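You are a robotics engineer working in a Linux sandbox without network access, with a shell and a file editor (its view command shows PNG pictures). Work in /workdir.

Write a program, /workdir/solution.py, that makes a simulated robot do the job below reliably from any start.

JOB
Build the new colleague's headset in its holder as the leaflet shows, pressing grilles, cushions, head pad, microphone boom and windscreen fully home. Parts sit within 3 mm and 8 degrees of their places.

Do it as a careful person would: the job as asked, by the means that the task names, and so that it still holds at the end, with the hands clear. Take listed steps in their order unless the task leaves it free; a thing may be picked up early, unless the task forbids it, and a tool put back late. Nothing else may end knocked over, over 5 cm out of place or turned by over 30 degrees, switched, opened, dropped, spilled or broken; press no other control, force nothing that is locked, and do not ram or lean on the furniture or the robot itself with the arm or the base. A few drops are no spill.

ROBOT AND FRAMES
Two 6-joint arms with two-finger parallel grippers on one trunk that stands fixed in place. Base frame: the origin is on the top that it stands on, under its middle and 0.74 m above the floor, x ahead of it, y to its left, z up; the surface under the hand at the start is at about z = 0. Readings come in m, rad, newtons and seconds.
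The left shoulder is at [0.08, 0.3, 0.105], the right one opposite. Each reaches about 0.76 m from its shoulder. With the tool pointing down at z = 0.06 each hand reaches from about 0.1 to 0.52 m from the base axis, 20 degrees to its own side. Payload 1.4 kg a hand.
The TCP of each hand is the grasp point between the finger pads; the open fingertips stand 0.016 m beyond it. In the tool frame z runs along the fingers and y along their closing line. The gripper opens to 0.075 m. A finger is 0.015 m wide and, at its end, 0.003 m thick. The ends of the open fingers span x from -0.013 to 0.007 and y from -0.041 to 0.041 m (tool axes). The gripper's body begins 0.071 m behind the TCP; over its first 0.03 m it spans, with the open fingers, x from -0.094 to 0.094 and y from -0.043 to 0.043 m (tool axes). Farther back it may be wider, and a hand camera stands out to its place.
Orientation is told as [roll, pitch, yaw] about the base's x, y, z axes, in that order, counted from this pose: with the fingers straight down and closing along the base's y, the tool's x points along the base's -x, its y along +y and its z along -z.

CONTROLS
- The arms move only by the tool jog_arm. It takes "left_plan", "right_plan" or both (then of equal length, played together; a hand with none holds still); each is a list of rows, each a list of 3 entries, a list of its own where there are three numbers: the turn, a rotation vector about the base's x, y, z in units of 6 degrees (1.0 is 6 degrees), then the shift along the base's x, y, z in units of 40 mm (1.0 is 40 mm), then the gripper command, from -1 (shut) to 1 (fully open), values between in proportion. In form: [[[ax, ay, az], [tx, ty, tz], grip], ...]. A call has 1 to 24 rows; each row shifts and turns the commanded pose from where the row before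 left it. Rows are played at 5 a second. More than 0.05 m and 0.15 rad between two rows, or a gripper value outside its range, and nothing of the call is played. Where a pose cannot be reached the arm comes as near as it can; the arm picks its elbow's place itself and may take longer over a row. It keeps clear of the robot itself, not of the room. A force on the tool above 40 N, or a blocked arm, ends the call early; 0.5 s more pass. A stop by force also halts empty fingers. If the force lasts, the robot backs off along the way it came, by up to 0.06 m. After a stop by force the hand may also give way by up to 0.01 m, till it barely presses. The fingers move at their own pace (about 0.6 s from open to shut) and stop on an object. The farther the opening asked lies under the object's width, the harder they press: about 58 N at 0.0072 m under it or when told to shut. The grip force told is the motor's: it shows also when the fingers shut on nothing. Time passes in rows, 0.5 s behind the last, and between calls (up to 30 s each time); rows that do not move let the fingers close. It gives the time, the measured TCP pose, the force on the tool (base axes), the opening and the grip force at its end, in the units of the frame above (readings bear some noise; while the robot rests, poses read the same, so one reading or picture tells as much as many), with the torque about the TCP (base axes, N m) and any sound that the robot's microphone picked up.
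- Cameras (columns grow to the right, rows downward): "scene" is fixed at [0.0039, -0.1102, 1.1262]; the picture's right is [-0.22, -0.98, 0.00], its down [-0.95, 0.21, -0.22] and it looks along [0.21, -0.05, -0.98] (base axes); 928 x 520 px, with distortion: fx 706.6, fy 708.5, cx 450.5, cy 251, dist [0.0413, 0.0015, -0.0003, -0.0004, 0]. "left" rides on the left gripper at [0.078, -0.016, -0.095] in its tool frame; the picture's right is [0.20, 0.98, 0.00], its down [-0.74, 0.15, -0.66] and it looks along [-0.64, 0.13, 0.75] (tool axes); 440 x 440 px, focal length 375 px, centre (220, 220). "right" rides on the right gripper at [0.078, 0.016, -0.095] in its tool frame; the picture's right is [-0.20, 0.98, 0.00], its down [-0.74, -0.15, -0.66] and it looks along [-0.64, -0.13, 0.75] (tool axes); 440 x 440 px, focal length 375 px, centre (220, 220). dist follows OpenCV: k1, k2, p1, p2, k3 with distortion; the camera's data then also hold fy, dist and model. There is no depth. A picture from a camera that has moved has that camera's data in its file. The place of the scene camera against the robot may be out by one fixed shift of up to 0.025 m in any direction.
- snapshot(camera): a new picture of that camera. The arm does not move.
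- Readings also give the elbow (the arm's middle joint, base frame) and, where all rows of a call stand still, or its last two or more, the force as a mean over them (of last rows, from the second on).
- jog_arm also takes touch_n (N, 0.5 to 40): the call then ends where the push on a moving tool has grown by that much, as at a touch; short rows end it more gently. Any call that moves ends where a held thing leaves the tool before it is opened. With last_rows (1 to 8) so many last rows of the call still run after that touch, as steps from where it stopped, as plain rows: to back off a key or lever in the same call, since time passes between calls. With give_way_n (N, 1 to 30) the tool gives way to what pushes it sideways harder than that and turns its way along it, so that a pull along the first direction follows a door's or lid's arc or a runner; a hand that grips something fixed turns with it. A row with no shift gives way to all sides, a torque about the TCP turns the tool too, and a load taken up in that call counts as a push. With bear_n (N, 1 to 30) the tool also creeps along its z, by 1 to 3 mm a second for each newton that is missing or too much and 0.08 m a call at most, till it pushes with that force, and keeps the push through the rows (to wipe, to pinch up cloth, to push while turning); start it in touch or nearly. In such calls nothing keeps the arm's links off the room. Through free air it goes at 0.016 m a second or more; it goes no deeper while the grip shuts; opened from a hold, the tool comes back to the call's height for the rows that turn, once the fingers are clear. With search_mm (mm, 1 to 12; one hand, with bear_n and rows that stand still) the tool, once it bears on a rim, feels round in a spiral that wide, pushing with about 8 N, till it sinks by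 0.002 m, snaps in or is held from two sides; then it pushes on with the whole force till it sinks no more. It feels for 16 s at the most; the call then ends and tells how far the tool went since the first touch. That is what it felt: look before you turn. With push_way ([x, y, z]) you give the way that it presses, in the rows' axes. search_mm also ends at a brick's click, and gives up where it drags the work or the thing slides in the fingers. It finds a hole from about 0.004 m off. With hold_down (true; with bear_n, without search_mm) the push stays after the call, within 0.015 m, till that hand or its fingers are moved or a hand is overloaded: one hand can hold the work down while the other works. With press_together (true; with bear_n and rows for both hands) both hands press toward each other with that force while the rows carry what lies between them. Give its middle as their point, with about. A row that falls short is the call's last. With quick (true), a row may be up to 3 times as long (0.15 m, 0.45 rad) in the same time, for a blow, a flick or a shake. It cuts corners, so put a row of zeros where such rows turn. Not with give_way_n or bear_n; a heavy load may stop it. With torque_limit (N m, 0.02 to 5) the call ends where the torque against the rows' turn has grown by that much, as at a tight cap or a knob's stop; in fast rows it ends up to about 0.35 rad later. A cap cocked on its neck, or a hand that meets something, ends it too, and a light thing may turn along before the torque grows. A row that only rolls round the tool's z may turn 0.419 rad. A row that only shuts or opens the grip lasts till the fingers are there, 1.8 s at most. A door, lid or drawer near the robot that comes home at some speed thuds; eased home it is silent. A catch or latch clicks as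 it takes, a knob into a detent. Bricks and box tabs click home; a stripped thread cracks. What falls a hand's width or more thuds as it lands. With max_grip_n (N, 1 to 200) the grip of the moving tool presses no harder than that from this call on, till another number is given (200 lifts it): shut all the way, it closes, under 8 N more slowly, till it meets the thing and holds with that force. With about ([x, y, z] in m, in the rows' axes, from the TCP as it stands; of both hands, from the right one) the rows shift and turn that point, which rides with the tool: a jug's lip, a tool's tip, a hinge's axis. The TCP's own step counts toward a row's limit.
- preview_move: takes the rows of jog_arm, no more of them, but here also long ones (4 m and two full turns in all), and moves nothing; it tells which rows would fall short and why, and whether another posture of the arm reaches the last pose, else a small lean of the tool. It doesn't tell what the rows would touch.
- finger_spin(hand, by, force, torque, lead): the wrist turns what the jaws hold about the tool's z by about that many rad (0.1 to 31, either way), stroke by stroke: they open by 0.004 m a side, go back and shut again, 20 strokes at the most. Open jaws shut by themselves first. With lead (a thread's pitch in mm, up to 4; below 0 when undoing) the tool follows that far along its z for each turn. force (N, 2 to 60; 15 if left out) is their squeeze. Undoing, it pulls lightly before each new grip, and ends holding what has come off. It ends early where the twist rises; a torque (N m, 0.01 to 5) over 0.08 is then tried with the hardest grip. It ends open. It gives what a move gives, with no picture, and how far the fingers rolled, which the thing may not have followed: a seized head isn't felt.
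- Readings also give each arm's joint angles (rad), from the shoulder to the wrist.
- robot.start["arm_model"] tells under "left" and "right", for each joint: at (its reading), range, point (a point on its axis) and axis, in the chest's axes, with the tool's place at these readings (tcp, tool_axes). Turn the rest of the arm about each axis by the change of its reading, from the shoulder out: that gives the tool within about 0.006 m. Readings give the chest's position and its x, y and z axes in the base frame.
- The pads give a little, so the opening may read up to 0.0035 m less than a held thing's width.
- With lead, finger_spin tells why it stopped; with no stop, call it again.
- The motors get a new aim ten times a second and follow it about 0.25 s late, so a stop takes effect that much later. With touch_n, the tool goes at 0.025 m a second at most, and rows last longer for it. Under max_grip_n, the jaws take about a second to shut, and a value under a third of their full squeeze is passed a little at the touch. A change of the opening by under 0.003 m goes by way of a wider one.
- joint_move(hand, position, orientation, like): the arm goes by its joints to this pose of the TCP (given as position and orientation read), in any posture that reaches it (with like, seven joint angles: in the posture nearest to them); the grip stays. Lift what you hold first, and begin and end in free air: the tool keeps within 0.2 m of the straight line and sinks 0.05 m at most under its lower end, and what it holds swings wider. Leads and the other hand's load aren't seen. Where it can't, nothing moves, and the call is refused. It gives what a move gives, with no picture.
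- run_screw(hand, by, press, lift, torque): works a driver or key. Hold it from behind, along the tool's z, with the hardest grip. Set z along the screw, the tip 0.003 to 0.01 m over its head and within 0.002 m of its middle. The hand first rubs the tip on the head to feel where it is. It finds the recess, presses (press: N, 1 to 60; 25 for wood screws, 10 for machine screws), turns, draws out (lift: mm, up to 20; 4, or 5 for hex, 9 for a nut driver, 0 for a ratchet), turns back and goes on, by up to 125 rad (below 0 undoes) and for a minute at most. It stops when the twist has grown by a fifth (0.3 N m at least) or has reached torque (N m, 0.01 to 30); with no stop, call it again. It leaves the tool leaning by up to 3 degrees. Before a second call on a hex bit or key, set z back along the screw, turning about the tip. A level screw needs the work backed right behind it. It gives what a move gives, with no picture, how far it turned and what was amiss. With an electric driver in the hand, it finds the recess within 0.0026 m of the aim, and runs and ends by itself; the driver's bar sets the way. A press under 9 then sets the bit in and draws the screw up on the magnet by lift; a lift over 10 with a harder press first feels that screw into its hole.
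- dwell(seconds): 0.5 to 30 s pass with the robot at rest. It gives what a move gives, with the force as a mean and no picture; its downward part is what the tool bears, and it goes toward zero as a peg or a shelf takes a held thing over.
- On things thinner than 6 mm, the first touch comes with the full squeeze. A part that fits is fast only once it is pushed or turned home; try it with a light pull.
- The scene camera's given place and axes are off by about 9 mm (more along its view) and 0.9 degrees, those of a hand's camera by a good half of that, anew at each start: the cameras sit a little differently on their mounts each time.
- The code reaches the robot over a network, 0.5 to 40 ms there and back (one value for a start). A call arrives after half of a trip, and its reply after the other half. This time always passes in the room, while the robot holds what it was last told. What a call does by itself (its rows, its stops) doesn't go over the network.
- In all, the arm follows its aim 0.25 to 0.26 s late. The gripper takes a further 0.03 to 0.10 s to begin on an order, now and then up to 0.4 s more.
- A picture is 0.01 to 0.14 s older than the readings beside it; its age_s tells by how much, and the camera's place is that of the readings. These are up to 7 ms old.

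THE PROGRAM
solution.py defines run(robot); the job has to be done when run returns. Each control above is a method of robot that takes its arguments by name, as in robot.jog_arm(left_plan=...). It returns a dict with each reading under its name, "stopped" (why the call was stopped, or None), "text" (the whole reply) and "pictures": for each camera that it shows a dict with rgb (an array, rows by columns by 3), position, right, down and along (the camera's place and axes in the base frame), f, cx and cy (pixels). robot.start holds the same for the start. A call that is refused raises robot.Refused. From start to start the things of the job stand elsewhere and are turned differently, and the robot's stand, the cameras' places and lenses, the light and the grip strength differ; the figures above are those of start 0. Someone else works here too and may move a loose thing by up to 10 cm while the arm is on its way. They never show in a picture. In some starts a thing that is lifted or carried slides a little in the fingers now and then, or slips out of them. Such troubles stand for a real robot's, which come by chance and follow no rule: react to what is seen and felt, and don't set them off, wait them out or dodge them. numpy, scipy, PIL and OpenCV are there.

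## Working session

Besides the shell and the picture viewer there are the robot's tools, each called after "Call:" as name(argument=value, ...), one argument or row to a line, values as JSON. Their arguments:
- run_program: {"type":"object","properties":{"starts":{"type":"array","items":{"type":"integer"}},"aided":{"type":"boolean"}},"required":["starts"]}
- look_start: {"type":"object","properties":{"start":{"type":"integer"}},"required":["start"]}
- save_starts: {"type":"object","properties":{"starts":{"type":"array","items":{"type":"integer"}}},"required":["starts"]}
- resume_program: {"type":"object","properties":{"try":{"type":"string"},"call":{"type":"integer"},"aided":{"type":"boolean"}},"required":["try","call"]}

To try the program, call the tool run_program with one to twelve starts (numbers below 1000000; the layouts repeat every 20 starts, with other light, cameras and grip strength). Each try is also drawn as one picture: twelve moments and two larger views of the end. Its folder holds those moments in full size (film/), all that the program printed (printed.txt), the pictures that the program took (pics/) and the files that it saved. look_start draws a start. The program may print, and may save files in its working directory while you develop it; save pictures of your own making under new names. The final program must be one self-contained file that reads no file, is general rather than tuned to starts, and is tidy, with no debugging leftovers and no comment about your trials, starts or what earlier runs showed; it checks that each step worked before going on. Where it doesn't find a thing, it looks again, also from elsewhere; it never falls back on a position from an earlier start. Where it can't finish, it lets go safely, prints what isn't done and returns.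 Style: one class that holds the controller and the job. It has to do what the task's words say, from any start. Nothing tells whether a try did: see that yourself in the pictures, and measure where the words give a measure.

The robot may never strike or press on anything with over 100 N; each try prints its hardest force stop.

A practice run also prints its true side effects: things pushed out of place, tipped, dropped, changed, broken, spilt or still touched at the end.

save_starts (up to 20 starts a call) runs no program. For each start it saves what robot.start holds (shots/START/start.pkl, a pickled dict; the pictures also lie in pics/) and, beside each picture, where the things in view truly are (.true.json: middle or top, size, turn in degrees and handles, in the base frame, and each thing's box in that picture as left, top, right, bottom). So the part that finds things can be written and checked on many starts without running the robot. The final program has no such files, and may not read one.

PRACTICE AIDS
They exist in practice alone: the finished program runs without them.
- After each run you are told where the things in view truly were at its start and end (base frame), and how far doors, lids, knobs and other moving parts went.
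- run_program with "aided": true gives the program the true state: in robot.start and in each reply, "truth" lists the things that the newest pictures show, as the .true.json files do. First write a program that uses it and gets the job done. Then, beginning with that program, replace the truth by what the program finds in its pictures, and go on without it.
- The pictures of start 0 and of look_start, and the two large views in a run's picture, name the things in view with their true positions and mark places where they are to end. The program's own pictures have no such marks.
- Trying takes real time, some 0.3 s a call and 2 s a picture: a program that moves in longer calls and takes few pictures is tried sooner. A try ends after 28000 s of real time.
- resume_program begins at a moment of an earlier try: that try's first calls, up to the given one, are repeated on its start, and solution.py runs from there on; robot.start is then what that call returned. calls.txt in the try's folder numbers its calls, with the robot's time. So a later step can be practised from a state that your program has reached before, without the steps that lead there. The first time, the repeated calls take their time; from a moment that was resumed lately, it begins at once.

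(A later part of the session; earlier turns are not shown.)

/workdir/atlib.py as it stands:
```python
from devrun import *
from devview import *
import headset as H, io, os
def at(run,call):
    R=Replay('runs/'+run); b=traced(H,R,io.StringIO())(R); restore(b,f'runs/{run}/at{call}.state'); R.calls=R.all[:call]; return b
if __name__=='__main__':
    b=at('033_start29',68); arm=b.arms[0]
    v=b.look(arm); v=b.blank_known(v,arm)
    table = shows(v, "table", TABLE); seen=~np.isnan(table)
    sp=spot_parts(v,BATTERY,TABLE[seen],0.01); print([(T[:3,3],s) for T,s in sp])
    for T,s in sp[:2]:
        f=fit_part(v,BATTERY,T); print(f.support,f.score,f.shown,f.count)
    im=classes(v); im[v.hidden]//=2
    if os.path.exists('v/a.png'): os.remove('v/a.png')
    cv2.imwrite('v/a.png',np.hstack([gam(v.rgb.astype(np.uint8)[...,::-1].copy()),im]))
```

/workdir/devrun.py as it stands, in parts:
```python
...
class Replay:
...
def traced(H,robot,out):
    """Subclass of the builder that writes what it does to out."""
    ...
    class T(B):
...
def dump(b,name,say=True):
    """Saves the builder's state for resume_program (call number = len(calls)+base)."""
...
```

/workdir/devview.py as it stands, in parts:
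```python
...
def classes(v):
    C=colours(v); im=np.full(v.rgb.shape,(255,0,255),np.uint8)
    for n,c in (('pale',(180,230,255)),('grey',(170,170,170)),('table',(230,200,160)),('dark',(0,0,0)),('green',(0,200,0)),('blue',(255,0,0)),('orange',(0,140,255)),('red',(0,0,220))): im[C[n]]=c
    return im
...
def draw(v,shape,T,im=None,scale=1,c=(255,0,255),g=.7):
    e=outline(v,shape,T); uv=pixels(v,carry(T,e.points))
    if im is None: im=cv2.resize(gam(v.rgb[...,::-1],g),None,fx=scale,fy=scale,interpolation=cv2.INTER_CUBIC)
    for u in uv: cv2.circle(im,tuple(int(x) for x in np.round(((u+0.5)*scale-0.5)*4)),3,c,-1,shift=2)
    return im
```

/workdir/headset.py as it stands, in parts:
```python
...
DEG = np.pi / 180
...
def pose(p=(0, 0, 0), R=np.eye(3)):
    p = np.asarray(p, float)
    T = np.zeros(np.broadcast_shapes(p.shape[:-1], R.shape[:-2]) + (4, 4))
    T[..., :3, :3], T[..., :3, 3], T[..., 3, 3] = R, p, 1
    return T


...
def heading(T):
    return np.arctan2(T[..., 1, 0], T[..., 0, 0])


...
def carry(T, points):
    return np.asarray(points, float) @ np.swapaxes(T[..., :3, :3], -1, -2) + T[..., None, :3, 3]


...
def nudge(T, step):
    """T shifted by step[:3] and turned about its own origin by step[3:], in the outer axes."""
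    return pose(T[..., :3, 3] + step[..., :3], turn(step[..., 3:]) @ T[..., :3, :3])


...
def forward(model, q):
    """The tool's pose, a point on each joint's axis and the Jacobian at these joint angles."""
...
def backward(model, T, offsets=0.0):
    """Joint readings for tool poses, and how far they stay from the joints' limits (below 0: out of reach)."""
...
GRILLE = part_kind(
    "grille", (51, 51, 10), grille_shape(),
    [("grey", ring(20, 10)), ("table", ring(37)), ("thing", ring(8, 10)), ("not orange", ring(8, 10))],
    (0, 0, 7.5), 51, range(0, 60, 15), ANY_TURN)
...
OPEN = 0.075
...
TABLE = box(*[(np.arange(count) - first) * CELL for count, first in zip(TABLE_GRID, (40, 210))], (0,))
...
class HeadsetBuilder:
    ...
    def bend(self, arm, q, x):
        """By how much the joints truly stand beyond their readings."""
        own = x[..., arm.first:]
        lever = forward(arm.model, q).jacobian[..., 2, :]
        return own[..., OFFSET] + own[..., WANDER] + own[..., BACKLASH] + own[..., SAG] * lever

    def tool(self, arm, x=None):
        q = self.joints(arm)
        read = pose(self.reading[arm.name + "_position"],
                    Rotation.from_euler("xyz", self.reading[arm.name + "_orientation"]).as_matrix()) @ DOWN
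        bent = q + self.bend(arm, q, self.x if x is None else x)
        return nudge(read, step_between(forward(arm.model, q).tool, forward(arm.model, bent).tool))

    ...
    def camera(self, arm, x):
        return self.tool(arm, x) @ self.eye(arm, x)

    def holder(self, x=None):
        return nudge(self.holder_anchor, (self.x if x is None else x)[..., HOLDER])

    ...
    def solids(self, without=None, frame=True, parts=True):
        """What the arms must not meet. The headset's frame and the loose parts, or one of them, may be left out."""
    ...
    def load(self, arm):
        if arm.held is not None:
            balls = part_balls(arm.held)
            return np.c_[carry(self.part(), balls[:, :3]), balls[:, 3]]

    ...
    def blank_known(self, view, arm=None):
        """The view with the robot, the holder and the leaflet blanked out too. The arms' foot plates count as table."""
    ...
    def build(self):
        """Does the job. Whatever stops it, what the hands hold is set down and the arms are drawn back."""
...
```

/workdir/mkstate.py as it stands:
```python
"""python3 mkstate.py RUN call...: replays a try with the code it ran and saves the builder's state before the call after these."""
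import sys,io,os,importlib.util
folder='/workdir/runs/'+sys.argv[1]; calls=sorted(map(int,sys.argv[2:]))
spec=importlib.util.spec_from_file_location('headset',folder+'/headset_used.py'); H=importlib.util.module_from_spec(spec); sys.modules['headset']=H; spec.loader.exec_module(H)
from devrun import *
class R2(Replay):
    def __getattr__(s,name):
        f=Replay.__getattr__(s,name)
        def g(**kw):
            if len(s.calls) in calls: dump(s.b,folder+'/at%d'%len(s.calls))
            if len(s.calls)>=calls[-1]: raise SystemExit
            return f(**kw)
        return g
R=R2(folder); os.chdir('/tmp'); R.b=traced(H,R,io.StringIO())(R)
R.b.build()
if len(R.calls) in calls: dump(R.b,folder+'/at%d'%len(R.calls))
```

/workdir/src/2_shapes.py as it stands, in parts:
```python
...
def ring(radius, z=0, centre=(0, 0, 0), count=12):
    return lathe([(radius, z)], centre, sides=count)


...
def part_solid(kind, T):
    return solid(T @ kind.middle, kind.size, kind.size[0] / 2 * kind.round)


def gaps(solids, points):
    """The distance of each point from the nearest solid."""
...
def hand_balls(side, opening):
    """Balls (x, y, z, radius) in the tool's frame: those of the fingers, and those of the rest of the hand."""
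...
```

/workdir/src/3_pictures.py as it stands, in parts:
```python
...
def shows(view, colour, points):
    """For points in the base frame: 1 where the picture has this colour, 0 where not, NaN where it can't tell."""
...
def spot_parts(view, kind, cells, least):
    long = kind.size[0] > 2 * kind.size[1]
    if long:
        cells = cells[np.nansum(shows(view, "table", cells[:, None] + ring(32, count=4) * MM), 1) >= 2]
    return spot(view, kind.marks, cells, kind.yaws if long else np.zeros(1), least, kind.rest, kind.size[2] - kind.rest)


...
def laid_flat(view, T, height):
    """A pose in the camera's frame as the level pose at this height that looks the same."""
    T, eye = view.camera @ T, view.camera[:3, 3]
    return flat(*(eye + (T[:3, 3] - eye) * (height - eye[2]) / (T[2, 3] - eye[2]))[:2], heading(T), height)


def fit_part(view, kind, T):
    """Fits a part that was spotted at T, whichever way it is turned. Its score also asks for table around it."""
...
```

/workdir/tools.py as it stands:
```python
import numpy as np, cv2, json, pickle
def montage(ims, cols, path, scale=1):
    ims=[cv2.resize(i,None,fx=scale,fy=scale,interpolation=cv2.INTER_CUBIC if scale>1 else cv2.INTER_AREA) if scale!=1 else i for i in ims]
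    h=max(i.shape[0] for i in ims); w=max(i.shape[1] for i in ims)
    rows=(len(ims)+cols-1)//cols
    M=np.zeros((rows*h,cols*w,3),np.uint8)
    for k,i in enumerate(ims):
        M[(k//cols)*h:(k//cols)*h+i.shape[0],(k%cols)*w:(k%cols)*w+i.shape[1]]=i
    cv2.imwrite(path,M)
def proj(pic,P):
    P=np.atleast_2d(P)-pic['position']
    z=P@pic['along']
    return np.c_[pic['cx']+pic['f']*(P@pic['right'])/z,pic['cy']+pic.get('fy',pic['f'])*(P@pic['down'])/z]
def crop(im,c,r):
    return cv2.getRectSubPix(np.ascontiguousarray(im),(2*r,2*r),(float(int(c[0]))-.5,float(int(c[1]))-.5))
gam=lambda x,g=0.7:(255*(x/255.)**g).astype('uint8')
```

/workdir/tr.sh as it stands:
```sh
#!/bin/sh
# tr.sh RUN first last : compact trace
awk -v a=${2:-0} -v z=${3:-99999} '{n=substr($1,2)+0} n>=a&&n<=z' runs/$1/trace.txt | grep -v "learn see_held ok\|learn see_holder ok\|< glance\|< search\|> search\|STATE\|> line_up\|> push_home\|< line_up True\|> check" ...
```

View /workdir/runs/046_start55/film.png

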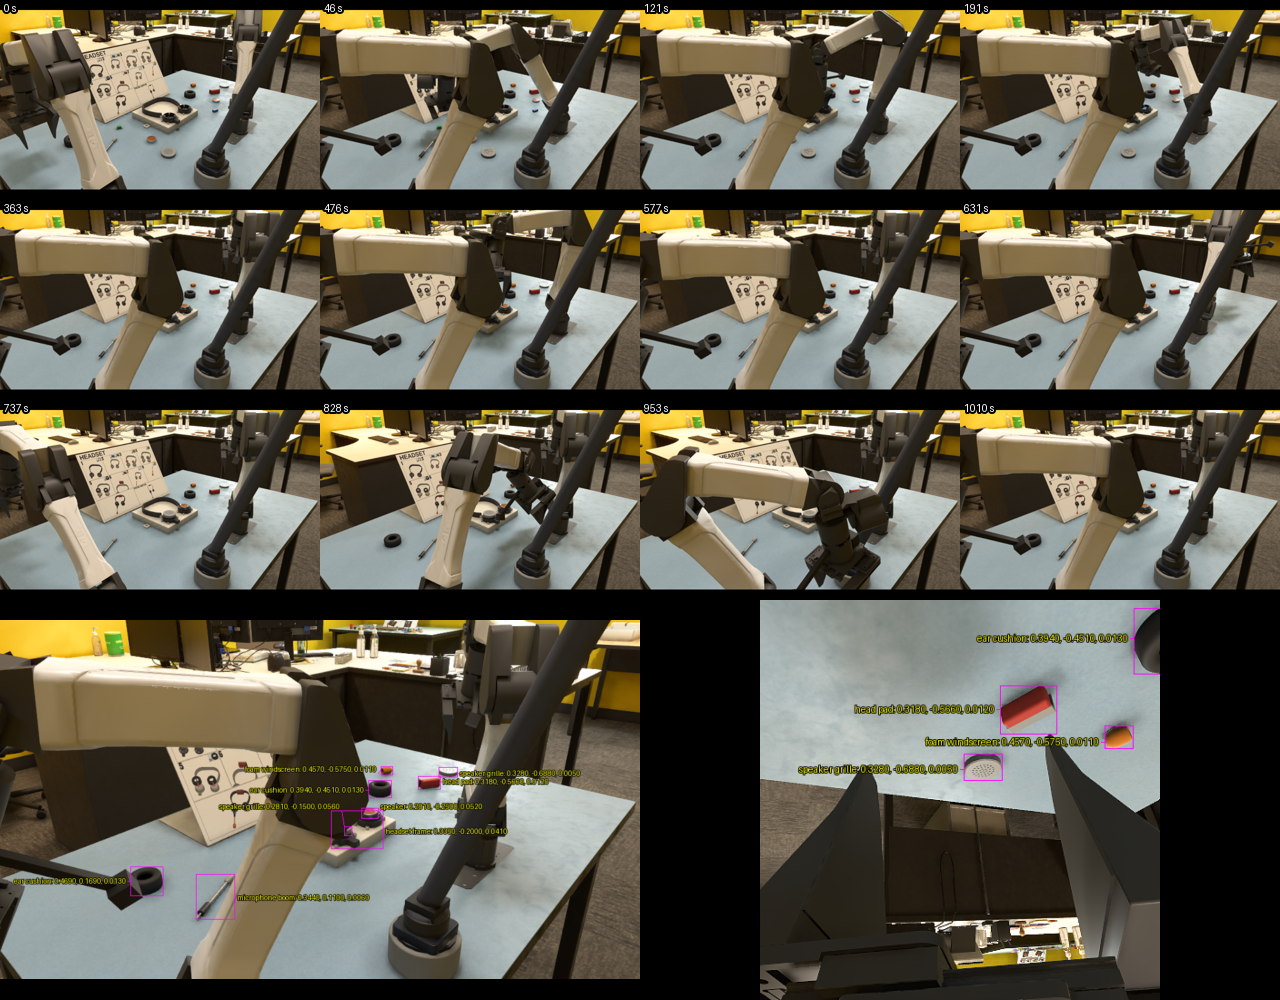

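```bash
cd /workdir && cat devrun.py | head -150; cat devview.py | head -40
```

```text
"""Dev shim: records every call for offline replay, logs fits."""
import sys,pickle,shutil,os,time,traceback; sys.path.insert(0,'/workdir')
import numpy as np
np.set_printoptions(precision=3,suppress=True,linewidth=200)
class Recorder:
    def __init__(s,robot):
        s.r=robot; s.start=robot.start; s.Refused=robot.Refused; s.calls=[]; shutil.copy('/workdir/headset.py','headset_used.py')
    def __getattr__(s,name):
        def call(**kw):
            r=getattr(s.r,name)(**kw)
            s.calls.append((name,kw,{k:({c:{a:b for a,b in p.items() if a!='rgb'} for c,p in v.items()} if k=='pictures' else v) for k,v in r.items() if k!='text' or r.get('stopped') or name=='preview_move'}))
            return r
        return call
    def save(s): pickle.dump((s.start,s.calls),open('calls.pkl','wb'))
def piclist(folder,calls):
    import glob
    f=sorted((p for p in glob.glob(folder+'/pics/*.png') if not os.path.basename(p).startswith('000')),key=lambda p:int(os.path.basename(p).split('_')[0]))
    k=[i+1 for i,c in enumerate(calls) if c[0]=='snapshot']
    return dict(zip(k,f[-len(k):] if len(f)>len(k) else f))
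class Replay:
    Refused=type('Refused',(Exception,),{})
    def __init__(s,folder):
        s.folder=folder; s.start,s.all=pickle.load(open(folder+'/calls.pkl','rb')); s.calls=[]; s.pics=piclist(folder,s.all)
    def __getattr__(s,name):
        import cv2
        def call(**kw):
            if len(s.calls)>=len(s.all): raise SystemExit
            n,k,r=s.all[len(s.calls)]; s.calls.append((n,k,r))
            if n!=name: print('DIVERGED at',len(s.calls),n,name); raise SystemExit
            r=dict(r); r['pictures']={c:{**p,'rgb':cv2.imread(s.pics[len(s.calls)])[...,::-1].copy()} for c,p in r.get('pictures',{}).items()}
            return r
        return call
def traced(H,robot,out):
    """Subclass of the builder that writes what it does to out."""
    B=H.HeadsetBuilder; last={}
    def log(*a): print(f'[{len(robot.calls)}]',*a,file=out,flush=True)
    if not hasattr(H,'_bf'): H._bf=H.best_fit
    def bf(*a): last['f']=H._bf(*a); last['a']=a; last.setdefault('all',[]).append((last['f'],a)); return last['f']
    H.best_fit=bf
    class T(B):
        def learn(s,view,shape,seen_as,*a,**k):
            last['all']=[]; x0=s.x.copy(); G=seen_as(s.x); ok=B.learn(s,view,shape,seen_as,*a,**k); N=seen_as(s.x)
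            f,last['a']=min(last['all'],key=lambda fa:np.linalg.norm(H.step_between(fa[0].pose,N)*(1,1,1,.03,.03,.03))) if ok else max(last['all'],key=lambda fa:fa[0].support); d=H.step_between(G,f.pose)*1000
            log('  learn',sys._getframe(1).f_code.co_name,('ok' if f is last['all'][0][0] else 'WIDE %.2f'%last['all'][0][0].support) if ok else 'NO','sup %.2f n %d surp %.0f'%(f.support,f.count,f.surprise),d.round(1))
            if hasattr(T,'hook'): T.hook(s,view,shape,f,ok,sys._getframe(1).f_code.co_name)
            return ok
        def play(s,arm,aims,*a,**k):
            try: ok=B.play(s,arm,aims,*a,**k)
            except InterruptedError:
                log('  DROP',arm.held.name,s.reading['stopped'],'w %.1f'%(s.width(arm)*1000),(s.tool(arm)@s.part())[:3,3],'inH',(H.inverse(s.holder())@s.tool(arm)@s.part())[:3,3],s.reading.get('heard','')); raise
            if s.reading.get('heard'): log('  HEARD',s.reading['heard'])
            if not ok: log('  PLAY CUT',s.reading['stopped'],[(k,v) for k,v in s.reading.items() if 'reach' in k])
            return ok
        def refused_leg(s,arm,p):
            r=B.refused_leg(s,arm,p)
            if r: log('  REFUSED',r,len(p),robot.calls[-1][2]['text'][-150:].replace(chr(10),' '))
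            return r
        def back_off(s,arm,way):
            z=s.tool(arm); r=B.back_off(s,arm,way); log('  BACK',r,'stayed %.2f came %.2f'%tuple(f.support for f,a in last['all'][-2:]),'moved %.1f'%(H.distance(z,s.tool(arm))*1000),'w %.1f'%(s.width(arm)*1000)); return r
        def press(s,arm,T,point,force):
            r=B.press(s,arm,T,point,force); log('  press %.0f'%np.linalg.norm(force),'F',np.round(s.reading[arm.name+'_ft_force'],1)); return r
        def see_work(s,arm):
            r=B.see_work(s,arm); st=H.STEPS[len(s.mounted)]
            if arm.held is not None:
                e=H.step_between(st.seat@st.kind.spins,H.inverse(s.holder())@s.tool(arm)@s.part()); e=e[np.linalg.norm(e[:,3:],axis=1).argmin()]
                log('  work',r,(e*1000).round(1),'w %.1f'%(s.width(arm)*1000))
            return r
        def feel_table(s,arm):
            z=s.tool(arm,s.x*1)[2,3]; x0=s.x.copy(); r=B.feel_table(s,arm); log('  FEEL',r,'shift %.1f'%((s.tool(arm,x0)[2,3]-s.tool(arm)[2,3])*1000),'tip now %.1f'%(H.carry(s.tool(arm),[H.TIPS])[0,2]*1000),'F',s.robot.calls[-2][2][arm.name+'_ft_force'],'mount',((s.x-x0)[arm.first+H.MOUNT[:3]]*1000).round(1)); return r
        def sits(s,arm,step,seat):
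            r=B.sits(s,arm,step,seat)
            log('  CHECK',r,step.kind.name,'%.2f'%max(f.support for f,a in last['all'][-7:]),(H.step_between(s.holder()@seat,s.part())[:3]*1000).round(1))
            return r
        def locate(s,kind,point,reach,views,g):
            F=B.locate(s,kind,point,reach,views,g); Hh=H.inverse(s.holder())
            log('  LOCATE',kind.name,reach,len(views),*['| %.0f %s slant %.0f'%(f.score,((Hh@f.pose@kind.middle)[:3,3]*1000).round(),H.slant(kind,f.pose)/H.DEG) for f in F[:3]]); return F
        def plan_salvage(s,part):
            if os.path.basename(os.getcwd())!='tmp': dump(s,'v%d_%d'%(len(s.mounted),len(robot.calls)),False)
            p=B.plan_salvage(s,part)
            log('  SALVAGE cost %.2f'%p.cost,*([p.arm.name,'w %.0f open %.0f tilt %.0f'%(p.width*1000,p.opening*1000,np.arccos(-(part.pose@p.grip)[2,2])/H.DEG)] if np.isfinite(p.cost) else [])); return p
        def let_go(s,arm,opening):
            if arm.held is not None: log('  LETGO slant %.0f'%(H.slant(arm.held,s.tool(arm)@s.part())/H.DEG),'w %.1f'%(s.width(arm)*1000))
            else: log('  LETGO empty w %.1f'%(s.width(arm)*1000))
            return B.let_go(s,arm,opening)
        def mount(s,arm,step):
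            if 'calls.pkl' not in os.listdir('.') and os.path.basename(os.getcwd())!='tmp': dump(s,'s%d_%d'%(len(s.mounted),len(robot.calls)),False)
            return T._mount(s,arm,step)
    def wrap(name):
        f=getattr(B,name)
        def g(s,*a,**k):
            d=' '.join(getattr(getattr(v,'kind',v),'name','') for v in a if not isinstance(v,(np.ndarray,list))); log('>',name,d); r=f(s,*a,**k)
            if isinstance(r,(bool,np.bool_,float,str)) or r is None: log('<',name,r)
            return r
        setattr(T,'_mount' if name=='mount' else name,g)
    for n in TRACE:
        if hasattr(B,n): wrap(n)
    T.log=staticmethod(log); T.last=last
    return T
TRACE='inspect poke calibrate glance search pick drag put_down mount line_up push_home follow_drop rummage salvage carry_out'.split()
def go(robot,job,**more):
    import headset as H
    R=Recorder(robot); T=traced(H,R,open('trace.txt','w')); t=time.process_time()
    try: job(T(R))
    except RuntimeError as e: print('ERR',e)
    finally: R.save(); print('cpu %.0f'%(time.process_time()-t))

def dump(b,name,say=True):
    """Saves the builder's state for resume_program (call number = len(calls)+base)."""
    import headset as H
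    class P(pickle.Pickler):
        def persistent_id(s,o):
            for i,k in enumerate(H.KINDS):
                if o is k: return ('k',i)
            for i,k in enumerate(H.STEPS):
                if o is k: return ('s',i)
    P(open(name+'.state','wb')).dump({k:v for k,v in vars(b).items() if k not in ('robot','mount','salvage','get_bearings','carry_out')}); b.log('STATE',name)
    if say: print('state',name,'at call',len(b.robot.calls))
def restore(b,path):
    import headset as H
    class U(pickle.Unpickler):
        def persistent_load(s,p): return (H.KINDS if p[0]=='k' else H.STEPS)[p[1]]
    vars(b).update(U(open(path,'rb')).load())
def truth(b,name,near=None):
    """True place of the named thing in the newest pictures of an aided run."""
    for n,k,r in b.robot.calls[::-1]:
        if n=='snapshot' and 'truth' in r:
            t=[t for t in r['truth'] if t['name']==name]
            return t
from headset import *
import pickle,json,time
from tools import montage,gam,crop
np.set_printoptions(precision=3,suppress=True,linewidth=200)
NAMES={'radio board':BOARD,'headset battery':BATTERY,'speaker':SPEAKER,'speaker grille':GRILLE,'ear cushion':CUSHION,'head pad':PAD,'microphone boom':BOOM,'foam windscreen':WINDSCREEN}
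def classes(v):
    C=colours(v); im=np.full(v.rgb.shape,(255,0,255),np.uint8)
    for n,c in (('pale',(180,230,255)),('grey',(170,170,170)),('table',(230,200,160)),('dark',(0,0,0)),('green',(0,200,0)),('blue',(255,0,0)),('orange',(0,140,255)),('red',(0,0,220))): im[C[n]]=c
    return im
def label(im,v,T,text,c=(0,255,255)):
    u=pixels(v,carry(inverse(v.camera),[T[:3,3]]))[0].astype(int); cv2.putText(im,text,(int(u[0]),int(u[1])),0,.4,c,1)
def draw(v,shape,T,im=None,scale=1,c=(255,0,255),g=.7):
    e=outline(v,shape,T); uv=pixels(v,carry(T,e.points))
    if im is None: im=cv2.resize(gam(v.rgb[...,::-1],g),None,fx=scale,fy=scale,interpolation=cv2.INTER_CUBIC)
    for u in uv: cv2.circle(im,tuple(int(x) for x in np.round(((u+0.5)*scale-0.5)*4)),3,c,-1,shift=2)
    return im
```

```bash
cd /workdir && cat > why.py <<'E'
"""python3 why.py RUN x y KIND first last: replays a try and tells what each survey made of this place."""
import sys,io,os,importlib.util
folder='/workdir/runs/'+sys.argv[1]; p0=np0=(float(sys.argv[2]),float(sys.argv[3])); kn=sys.argv[4]; a,z=map(int,sys.argv[5:7])
spec=importlib.util.spec_from_file_location('headset',folder+'/headset_used.py'); H=importlib.util.module_from_spec(spec); sys.modules['headset']=H; spec.loader.exec_module(H)
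from devrun import *
R=Replay(folder); os.chdir('/tmp'); T=traced(H,R,io.StringIO()); kind=getattr(H,kn); keep=[]
class W(T):
    def survey(s,view,arm=None):
        n=len(R.calls)
        if n>z: raise SystemExit
        v=s.blank_known(view,arm); p=np.array([*p0,0.005])
        sh=H.shows(v,'table',p+H.ring(10,count=6)*H.MM)
        if n>=a and np.isfinite(sh).any():
            cells=H.TABLE[np.linalg.norm(H.TABLE-p,axis=1)<0.06]
            sp=H.spot_parts(v,kind,cells,0.003)
            print(n,arm.name if arm else 'scene','d %.2f'%np.linalg.norm(p-v.camera[:3,3]),[(t[:2,3].round(3),round(float(sc),2)) for t,sc in sp[:2]],end=' ')
            if sp and arm:
                f=H.fit_part(v,kind,sp[0][0]); print('fit sup %.2f score %.2f shown %.2f n %d'%(f.support,f.score,f.shown,f.count),end='')
            print('odds %.3f'%s.odds[np.linalg.norm(H.TABLE-p,axis=1).argmin()])
            keep.append((n,v,arm and arm.name))
        return T.survey(s,view,arm)
    def glance(s,point,span):
        if len(R.calls)>=a: print('   glance',len(R.calls),point[:2].round(2),span)
        return T.glance(s,point,span)
try: W(R).build()
except SystemExit: pass
pickle.dump(keep,open('/tmp/why.pkl','wb'))
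E
time python3 why.py 046_start55 0.328 -0.688 GRILLE 0 470
```

```text
16 scene d 1.43 [(array([ 0.296, -0.664]), 0.03)] odds 1.000
16 scene d 1.43 [(array([ 0.292, -0.652]), 0.05)] odds 1.000
   glance 16 [ 0.4  -0.01] 0.2
   glance 59 [ 0.19 -0.38] 0.2
   glance 120 [ 0.25 -0.03] 0.2
   glance 164 [ 0.45 -0.59] 0.2
   glance 167 [ 0.24 -0.49] 0.2
   glance 206 [0.28 0.16] 0.2
   glance 211 [ 0.5 -0. ] 0.2
   glance 215 [ 0.21 -0.73] 0.27
219 right d 0.33 [(array([ 0.308, -0.697]), 1.0)] fit sup 0.23 score 0.20 shown 1.00 n 63odds 1.000
220 scene d 1.43 [(array([ 0.3  , -0.652]), 0.05)] odds 0.100
   glance 220 [ 0.16 -0.01] 0.2
   glance 265 [ 0.03 -0.36] 0.2
271 left d 0.71 [(array([ 0.308, -0.682]), 0.69), (array([ 0.3  , -0.652]), 0.17)] fit sup 0.31 score 0.18 shown 1.00 n 19odds 0.100
274 left d 0.73 [(array([ 0.304, -0.682]), 0.61), (array([ 0.308, -0.648]), 0.37)] fit sup 0.26 score 0.13 shown 0.65 n 16odds 0.100
   glance 284 [0.5 0. ] 0.2
   glance 288 [ 0.03 -0.1 ] 0.27
297 scene d 1.43 [(array([ 0.284, -0.662]), 0.03)] odds 0.100
   glance 297 [ 0.02 -0.21] 0.2
   glance 301 [ 0.51 -0.01] 0.2
   glance 308 [0.   0.12] 0.27
314 scene d 1.43 [(array([ 0.292, -0.664]), 0.04)] odds 0.100
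   glance 314 [0.38 0.15] 0.2
   glance 317 [0.54 0.11] 0.2
   glance 320 [ 0.72 -0.53] 0.27
327 scene d 1.43 [(array([ 0.302, -0.734]), 0.22), (array([ 0.292, -0.656]), 0.14)] odds 0.100
   glance 327 [0.33 0.08] 0.2
   glance 332 [ 0.51 -0.01] 0.2
   glance 336 [0.18 0.34] 0.27
341 scene d 1.43 [(array([ 0.286, -0.656]), 0.05)] odds 0.100
   glance 341 [0.01 0.34] 0.27
348 scene d 1.43 [(array([ 0.286, -0.656]), 0.05)] odds 0.100
   glance 348 [0.33 0.08] 0.2
   glance 351 [ 0.19 -0.61] 0.27
355 right d 0.34 [(array([ 0.307, -0.699]), 0.86), (array([ 0.272, -0.68 ]), 0.02)] fit sup 0.26 score 0.22 shown 0.79 n 50odds 0.100
356 scene d 1.43 [(array([ 0.272, -0.668]), 0.06)] odds 0.010
   glance 356 [0.33 0.08] 0.2
   glance 362 [ 0.51 -0.01] 0.2
   glance 365 [0.01 0.39] 0.27
370 scene d 1.43 [(array([ 0.286, -0.656]), 0.05)] odds 0.010
   glance 370 [0.39 0.36] 0.2
   glance 373 [ 0.76 -0.44] 0.27
379 scene d 1.43 [(array([ 0.272, -0.668]), 0.06)] odds 0.010
   glance 379 [ 0.44 -0.2 ] 0.27
384 scene d 1.43 [(array([ 0.308, -0.696]), 0.36), (array([ 0.293, -0.659]), 0.1)] odds 0.010
   glance 384 [0.34 0.06] 0.2
   glance 389 [ 0.51 -0.01] 0.2
   glance 393 [ 0.68 -0.74] 0.27
400 scene d 1.43 [(array([ 0.288, -0.73 ]), 0.19), (array([ 0.284, -0.66 ]), 0.17)] odds 0.010
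   glance 400 [ 0.51 -0.01] 0.2
   glance 406 [0.12 0.38] 0.27
414 scene d 1.43 [(array([ 0.284, -0.668]), 0.19), (array([ 0.316, -0.692]), 0.02)] odds 0.010
   glance 414 [ 0.01 -0.73] 0.27
420 scene d 1.43 [(array([ 0.292, -0.664]), 0.04)] odds 0.010
   glance 420 [ 0.51 -0.01] 0.2
   glance 424 [0.   0.27] 0.27
429 scene d 1.43 [(array([ 0.331, -0.695]), 0.22), (array([ 0.348, -0.72 ]), 0.13)] odds 0.010
   glance 429 [ 0.82 -0.43] 0.27
434 scene d 1.43 [(array([ 0.308, -0.733]), 0.25), (array([ 0.284, -0.666]), 0.13)] odds 0.010
   glance 434 [ 0.51 -0.01] 0.2
   glance 437 [0.53 0.3 ] 0.27
445 scene d 1.43 [(array([ 0.292, -0.664]), 0.04)] odds 0.010
   glance 445 [ 0.02 -0.38] 0.27
450 scene d 1.43 [(array([ 0.372, -0.72 ]), 0.08), (array([ 0.312, -0.672]), 0.05)] odds 0.010
   glance 450 [0.37 0.01] 0.2
   glance 453 [0.27 0.12] 0.2
   glance 456 [ 0.4  -0.74] 0.27
462 right d 0.22 [(array([ 0.31 , -0.692]), 0.93), (array([ 0.284, -0.668]), 0.1)] fit sup 0.58 score 0.55 shown 0.97 n 261odds 0.010
463 scene d 1.43 [(array([ 0.284, -0.662]), 0.04)] odds 0.001
   glance 463 [ 0.02 -0.35] 0.2
   glance 469 [0.34 0.06] 0.2
real	1m37.005s
user	1m47.585s
sys	0m4.028s
```

```bash
cd /workdir && cat > t.py <<'E'
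from devview import *
import os
K=pickle.load(open('/tmp/why.pkl','rb'))
ims=[];cl=[]
for n,v,a in K:
    if n in (219,355,462):
        table = shows(v, "table", TABLE); seen=~np.isnan(table)&(np.linalg.norm(TABLE - v.camera[:3, 3], axis=1) <0.55)
        sp=spot_parts(v,GRILLE,TABLE[seen],0.15)
        im=v.rgb.astype(np.uint8)[...,::-1].copy()
        for T,s in sp[:4]:
            f=fit_part(v,GRILLE,T); print(n,T[:3,3],s,f.support,f.score,f.shown,f.count,laid_flat(v,f.pose,0)[:3,3])
            draw(v,GRILLE.shape,f.pose,im)
        c=classes(v); c[v.hidden]//=2
        ims.append(im); cl.append(c)
if os.path.exists('v/a.png'): os.remove('v/a.png')
cv2.imwrite('v/a.png',np.vstack([np.hstack(ims),np.hstack(cl)]))
E
python3 - <<'E'
import re
s=open('/workdir/t.py').read()
open('/workdir/t.py','w').write("import sys,headset; sys.modules['headset']=headset\n"+s)
E
python3 t.py
```

```text
219 [ 0.307 -0.697  0.   ] 1.0 0.23443556521502318 0.19887660439582952 0.9996592844974447 63 [ 0.314 -0.695  0.   ]
219 [ 0.296 -0.568  0.   ] 0.3961226851851851 0.10041117424713755 0.05980312883627968 0.4060865430337613 35 [ 0.294 -0.57   0.   ]
219 [ 0.379 -0.832  0.   ] 0.33867187499999984 0.051543959650901895 0.00025102577752062616 0.6975689094333162 28 [ 0.378 -0.832  0.   ]
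219 [ 0.322 -0.84   0.   ] 0.28444444444444444 0.06343755784954272 0.0013446376143536494 0.9997088791848617 58 [ 0.323 -0.84   0.   ]
355 [ 0.307 -0.699  0.   ] 0.8556249999999999 0.2644997175739109 0.21837108776117023 0.7884195915129882 50 [ 0.309 -0.699  0.   ]
355 [ 0.302 -0.568  0.   ] 0.4166666666666667 0.06506116107653406 0.0431811997976831 0.9996527777777777 63 [ 0.303 -0.57   0.   ]
355 [ 0.268 -0.348  0.   ] 0.20236689814814804 0.0 0.0 0.24705958886286752 0 [ 0.268 -0.348  0.   ]
355 [ 0.296 -0.332  0.   ] 0.17707103587962955 0.19619987532306757 0.06446201901096875 0.4455046649703139 19 [ 0.286 -0.334  0.   ]
462 [ 0.31  -0.692  0.   ] 0.9264062500000001 0.5798354415479019 0.5539082086903471 0.9721000684061369 261 [ 0.311 -0.694  0.   ]
462 [ 0.656 -0.704  0.   ] 0.2198181152343749 0.0 0.0 0.226640038731542 0 [ 0.656 -0.704  0.   ]
```

View /workdir/v/a.png

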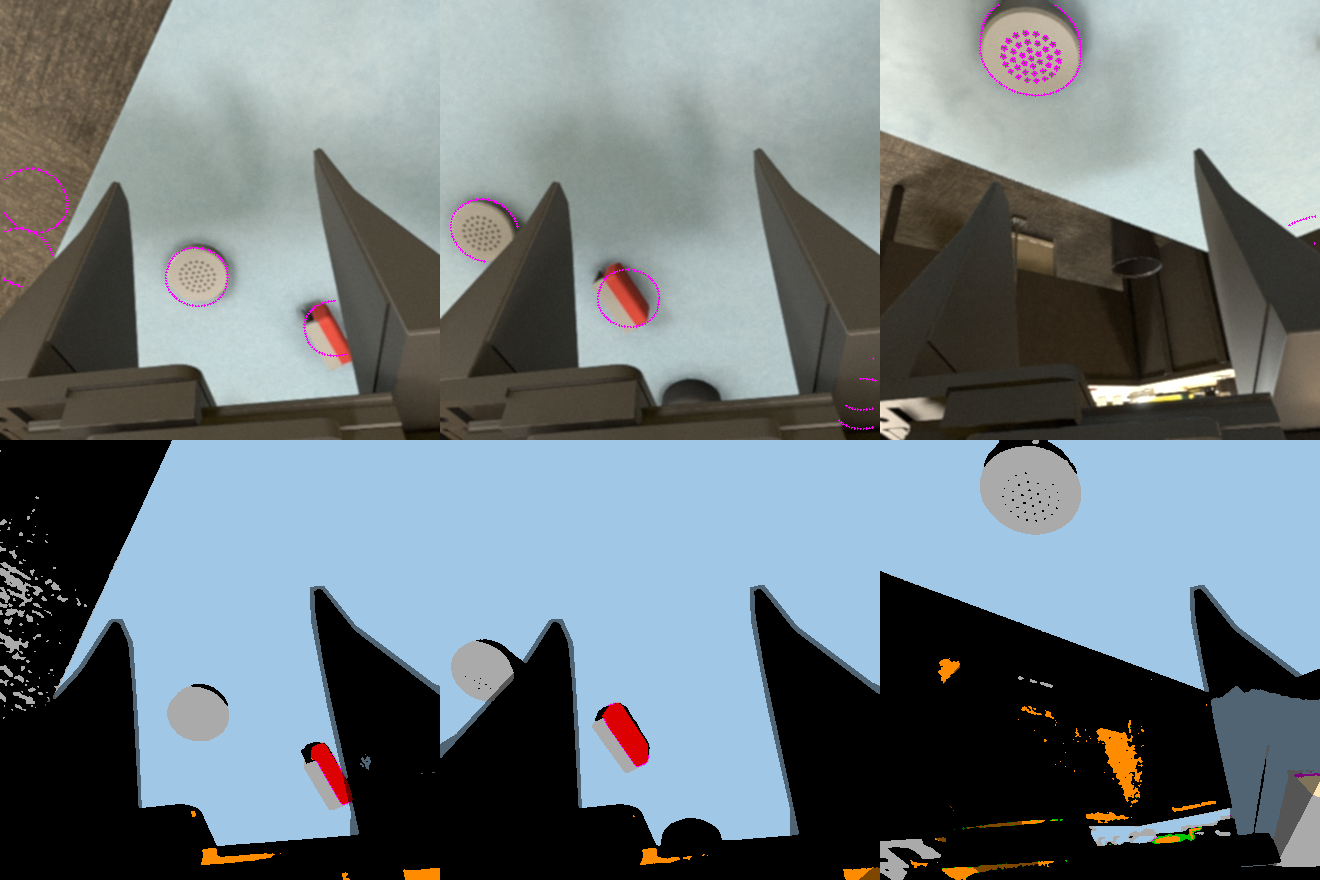

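```bash
cd /workdir && time python3 mkstate.py 046_start55 450 451 462 463 && cat > t.py <<'E'
from atlib import *
for c in (462,463):
    b=at('046_start55',c)
    print(c,[(p.kind.name,p.pose[:2,3].round(3),round(float(p.score),2),p.sure) for p in b.loose])
b=at('046_start55',451); arm=b.arms[0]
R=b.robot; rows=R.all[451][1]['left_plan']
T=forward(arm.model,arm.aim).tool
print('holder',b.holder()[:3,3],heading(b.holder()))
G=[part_solid(s.kind,b.holder()@s.seat) for s in b.mounted if s.kind is GRILLE]
for r in rows:
    T=nudge(T,np.r_[np.array(r[1])*.04,np.array(r[0])*6*DEG])
    q,_=backward(arm.model,T)
    st=forward(arm.model,q+b.bend(arm,q,b.x)); f,body=hand_balls(arm.side,OPEN); h=np.r_[f,body]
    g=gaps(G,carry(st.tool,h[:,:3]))-h[:,3]; g2=gaps(b.solids(),carry(st.tool,h[:,:3]))-h[:,3]
    print(st.tool[:3,3],'grille gap %.1f all %.1f'%(g.min()*1000,g2.min()*1000),q)
E
python3 t.py
```

```text
state /workdir/runs/046_start55/at450 at call 450
state /workdir/runs/046_start55/at451 at call 451
state /workdir/runs/046_start55/at462 at call 462
state /workdir/runs/046_start55/at463 at call 463
462 [('grille', array([ 0.311, -0.694]), 0.55, np.True_), ('microphone boom', array([0.342, 0.107]), 0.58, np.True_), ('cushion', array([0.469, 0.169]), 0.69, np.True_), ('head pad', array([ 0.299, -0.576]), 0.39, np.True_), ('cushion', array([ 0.378, -0.453]), 0.59, np.True_), ('windscreen', array([ 0.441, -0.582]), 0.44, np.True_), ('windscreen', array([ 0.181, -0.048]), 0.28, np.False_), ('microphone boom', array([ 0.015, -0.25 ]), 1.0, False), ('microphone boom', array([ 0.022, -0.301]), 0.93, False), ('microphone boom', array([ 0.057, -0.203]), 0.84, False), ('cushion', array([ 0.104, -0.287]), 0.56, False), ('windscreen', array([ 0.556, -0.498]), 0.52, False), ('grille',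 array([ 0.512, -0.006]), 0.51, False), ('cushion', array([ 0.034, -0.138]), 0.49, False), ('cushion', array([ 0.285, -0.544]), 1.0, False), ('head pad', array([ 0.299, -0.527]), 0.55, False), ('cushion', array([0.696, 0.209]), 0.57, False), ('windscreen', array([0.688, 0.174]), 0.42, False), ('microphone boom', array([ 0.045, -0.173]), 0.58, False)]
463 [('microphone boom', array([0.342, 0.107]), 0.58, np.True_), ('cushion', array([0.469, 0.169]), 0.69, np.True_), ('head pad', array([ 0.299, -0.576]), 0.39, np.True_), ('cushion', array([ 0.378, -0.453]), 0.59, np.True_), ('windscreen', array([ 0.441, -0.582]), 0.44, np.True_), ('cushion', array([ 0.285, -0.546]), 1.0, False), ('microphone boom', array([ 0.015, -0.31 ]), 1.0, False), ('microphone boom', array([ 0.015, -0.244]), 0.95, False), ('microphone boom', array([ 0.096, -0.275]), 0.93, False), ('microphone boom', array([ 0.111, -0.314]), 0.86, False), ('cushion', array([ 0.047, -0.137]), 0.56, False), ('head pad', array([ 0.3 , -0.53]), 0.55, False), ('grille', array([ 0.513, -0.005]), 0.51, False), ('grille', array([ 0.022, -0.35 ]), 0.45, False), ('grille', array([0.34 , 0.064]), 0.43, False), ('cushion', array([ 0.104, -0.287]), 0.56, False), ('windscreen', array([ 0.556, -0.498]), 0.52, False), ('cushion', array([0.696, 0.209]), 0.57, False), ('windscreen', array([0.688, 0.174]), 0.42, False), ('microphone boom', array([ 0.045, -0.173]), 0.58, False)]
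holder [ 0.269 -0.203 -0.   ] -0.019246010511867542
[ 0.104 -0.181  0.081] grille gap 94.5 all 70.1 [ 1.34   0.476  1.474  0.658  1.085 -0.558]
[ 0.114 -0.178  0.08 ] grille gap 87.4 all 69.6 [ 1.328  0.474  1.473  0.676  1.108 -0.594]
[ 0.13  -0.172  0.078] grille gap 77.2 all 70.1 [ 1.311  0.472  1.47   0.703  1.145 -0.651]
[ 0.149 -0.164  0.077] grille gap 63.4 all 53.7 [ 1.287  0.469  1.467  0.738  1.193 -0.726]
[ 0.173 -0.153  0.076] grille gap 42.7 all 34.1 [ 1.259  0.465  1.463  0.78   1.25  -0.815]
[ 0.198 -0.139  0.076] grille gap 17.9 all 17.9 [ 1.228  0.461  1.459  0.827  1.314 -0.915]
[ 0.224 -0.123  0.078] grille gap 11.0 all 11.0 [ 1.194  0.456  1.455  0.878  1.383 -1.022]
[ 0.249 -0.105  0.081] grille gap 14.9 all 14.9 [ 1.159  0.451  1.45   0.932  1.456 -1.135]
[ 0.273 -0.085  0.085] grille gap 25.2 all 25.2 [ 1.123  0.446  1.445  0.986  1.529 -1.249]
[ 0.296 -0.066  0.091] grille gap 47.5 all 37.2 [ 1.088  0.442  1.441  1.039  1.601 -1.362]
[ 0.315 -0.046  0.097] grille gap 69.1 all 52.5 [ 1.054  0.437  1.436  1.09   1.671 -1.47 ]
[ 0.332 -0.027  0.104] grille gap 85.1 all 69.5 [ 1.022  0.433  1.432  1.138  1.736 -1.571]
[ 0.346 -0.01   0.11 ] grille gap 95.1 all 85.8 [ 0.994  0.429  1.428  1.182  1.795 -1.663]
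[0.357 0.004 0.116] grille gap 105.8 all 88.8 [ 0.969  0.426  1.425  1.22   1.846 -1.743]
[0.36  0.009 0.104] grille gap 98.6 all 77.2 [ 0.96   0.43   1.47   1.18   1.863 -1.769]
[0.36  0.009 0.088] grille gap 86.7 all 60.6 [ 0.96   0.437  1.527  1.116  1.863 -1.769]
[0.36  0.01  0.077] grille gap 80.2 all 50.2 [ 0.96   0.441  1.564  1.075  1.863 -1.769]
[0.36  0.01  0.073] grille gap 78.2 all 46.6 [ 0.96   0.443  1.577  1.06   1.863 -1.769]
[0.36  0.01  0.073] grille gap 78.2 all 46.6 [ 0.96   0.443  1.577  1.06   1.863 -1.769]
real	1m34.236s
user	1m44.816s
sys	0m3.921s
```

```bash
cd /workdir && ./tr.sh 046_start54 640 1199 | grep -v "learn\|work True\|press\|FEEL" | cut -c1-110 | head -120
```

```text
[644] < drag None
glance [644]
[647] > pick left microphone boom
[665] < pick True
[665] > put_down left
[671] LETGO slant 0 w 10.4
[673] < put_down None
[673] > pick left microphone boom
[691] < pick True
[691] > mount left microphone boom
[716] HEARD snap
[716] < push_home True
[720] BACK True stayed 0.70 came 0.23 moved 6.2 w 14.4
[722] CHECK True microphone boom 0.64 [-0.7 -1.2 0. ]
[722] < mount True
[722] < carry_out None
[722] > carry_out windscreen
[722] > pick right windscreen
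[745] < pick True
[745] > put_down right
[752] LETGO slant 0 w 20.9
[754] < put_down None
[754] > pick right windscreen
[755] < pick False
[755] > pick right windscreen
[755] < pick False
[755] > pick right windscreen
[773] < pick True
[773] > put_down right
[781] LETGO slant 0 w 20.9
[783] < put_down None
[783] > pick right windscreen
[792] < pick False
[792] > pick right windscreen
[814] < pick True
[814] > mount right windscreen
[818] work False [-37.1 -1. 1.9 -9. -2.1 2.8] w 20.9
[829] work False [-21.8 -0.6 -0.5 0.2 1. -3.8] w 20.9
[829] < line_up False
[832] work False [-30.7 2. 0.8 4.6 -6.2 0.3] w 20.9
[835] work False [-31. -0.2 0.6 5.8 -3. 7.2] w 20.9
[837] < mount False
[837] > put_down right
[844] LETGO slant 0 w 20.9
[846] < put_down None
[846] > inspect right
[850] < inspect None
[850] > pick right windscreen
[869] < pick True
[869] > mount right windscreen
[871] PLAY CUT None [('right ', "row 20 (row 20: the arm would meet the robot's body; short by 0.003 m and 0.0
[871] < mount False
[871] > put_down right
[877] LETGO slant 1 w 20.9
[879] < put_down None
[879] > inspect right
[882] < inspect None
[882] > pick right windscreen
[898] < pick True
[898] > mount right windscreen
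[900] PLAY CUT None [('right ', "row 11 (row 11: the arm would meet the robot's body; short by 0.006 m and 0.0
[900] < mount False
[900] > put_down right
[906] LETGO slant 1 w 20.9
[908] < put_down None
[908] > inspect right
[911] < inspect None
[911] > pick right windscreen
[927] < pick True
[927] > mount right windscreen
[931] PLAY CUT None [('right ', "row 3 (row 3: the arm would meet the robot's body; short by 0.004 m and 0.0 r
[931] < mount False
[931] > put_down right
[938] LETGO slant 0 w 20.9
[940] < put_down None
[940] > inspect right
[943] < inspect None
[943] > pick right windscreen
[961] < pick True
[961] > mount right windscreen
[964] PLAY CUT None [('right ', "row 2 (row 2: the arm would meet the robot's body; short by 0.007 m and 0.0 r
[964] < mount False
[964] > put_down right
[971] LETGO slant 0 w 20.9
[973] < put_down None
[973] > inspect right
[977] < inspect None
[977] > pick left windscreen
[994] < pick True
[994] > put_down left
[1000] LETGO slant 0 w 20.9
[1002] < put_down None
[1002] > pick right windscreen
[1021] < pick True
[1021] > mount right windscreen
[1023] PLAY CUT None [('right ', "row 14 (row 14: the arm would meet the robot's body; short by 0.005 m and 0.
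[1023] < mount False
[1023] > put_down right
[1029] LETGO slant 0 w 20.9
[1031] < put_down None
[1031] > inspect right
[1034] < inspect None
[1034] > pick right windscreen
[1050] < pick True
[1050] > mount right windscreen
[1052] PLAY CUT None [('right ', "row 10 (row 10: the arm would meet the robot's body; short by 0.007 m and 0.
[1052] < mount False
[1052] > put_down right
[1058] LETGO slant 0 w 20.9
[1060] < put_down None
[1060] > inspect right
[1063] < inspect None
[1063] > pick right windscreen
[1079] < pick True
[1079] > mount right windscreen
[1082] work False [-37. 0.4 1.3 5.1 3.8 -0.4] w 20.9
[1085] work False [-30.8 0.4 0.6 -2.4 -3.3 3.2] w 20.9
[1088] work False [-32.1 -0.1 1. -0.5 -4.2 1.9] w 20.9
[1091] work False [-31.4 -0.4 0.3 -0.4 -2.7 -2. ] w 20.9
[1093] < mount False
```

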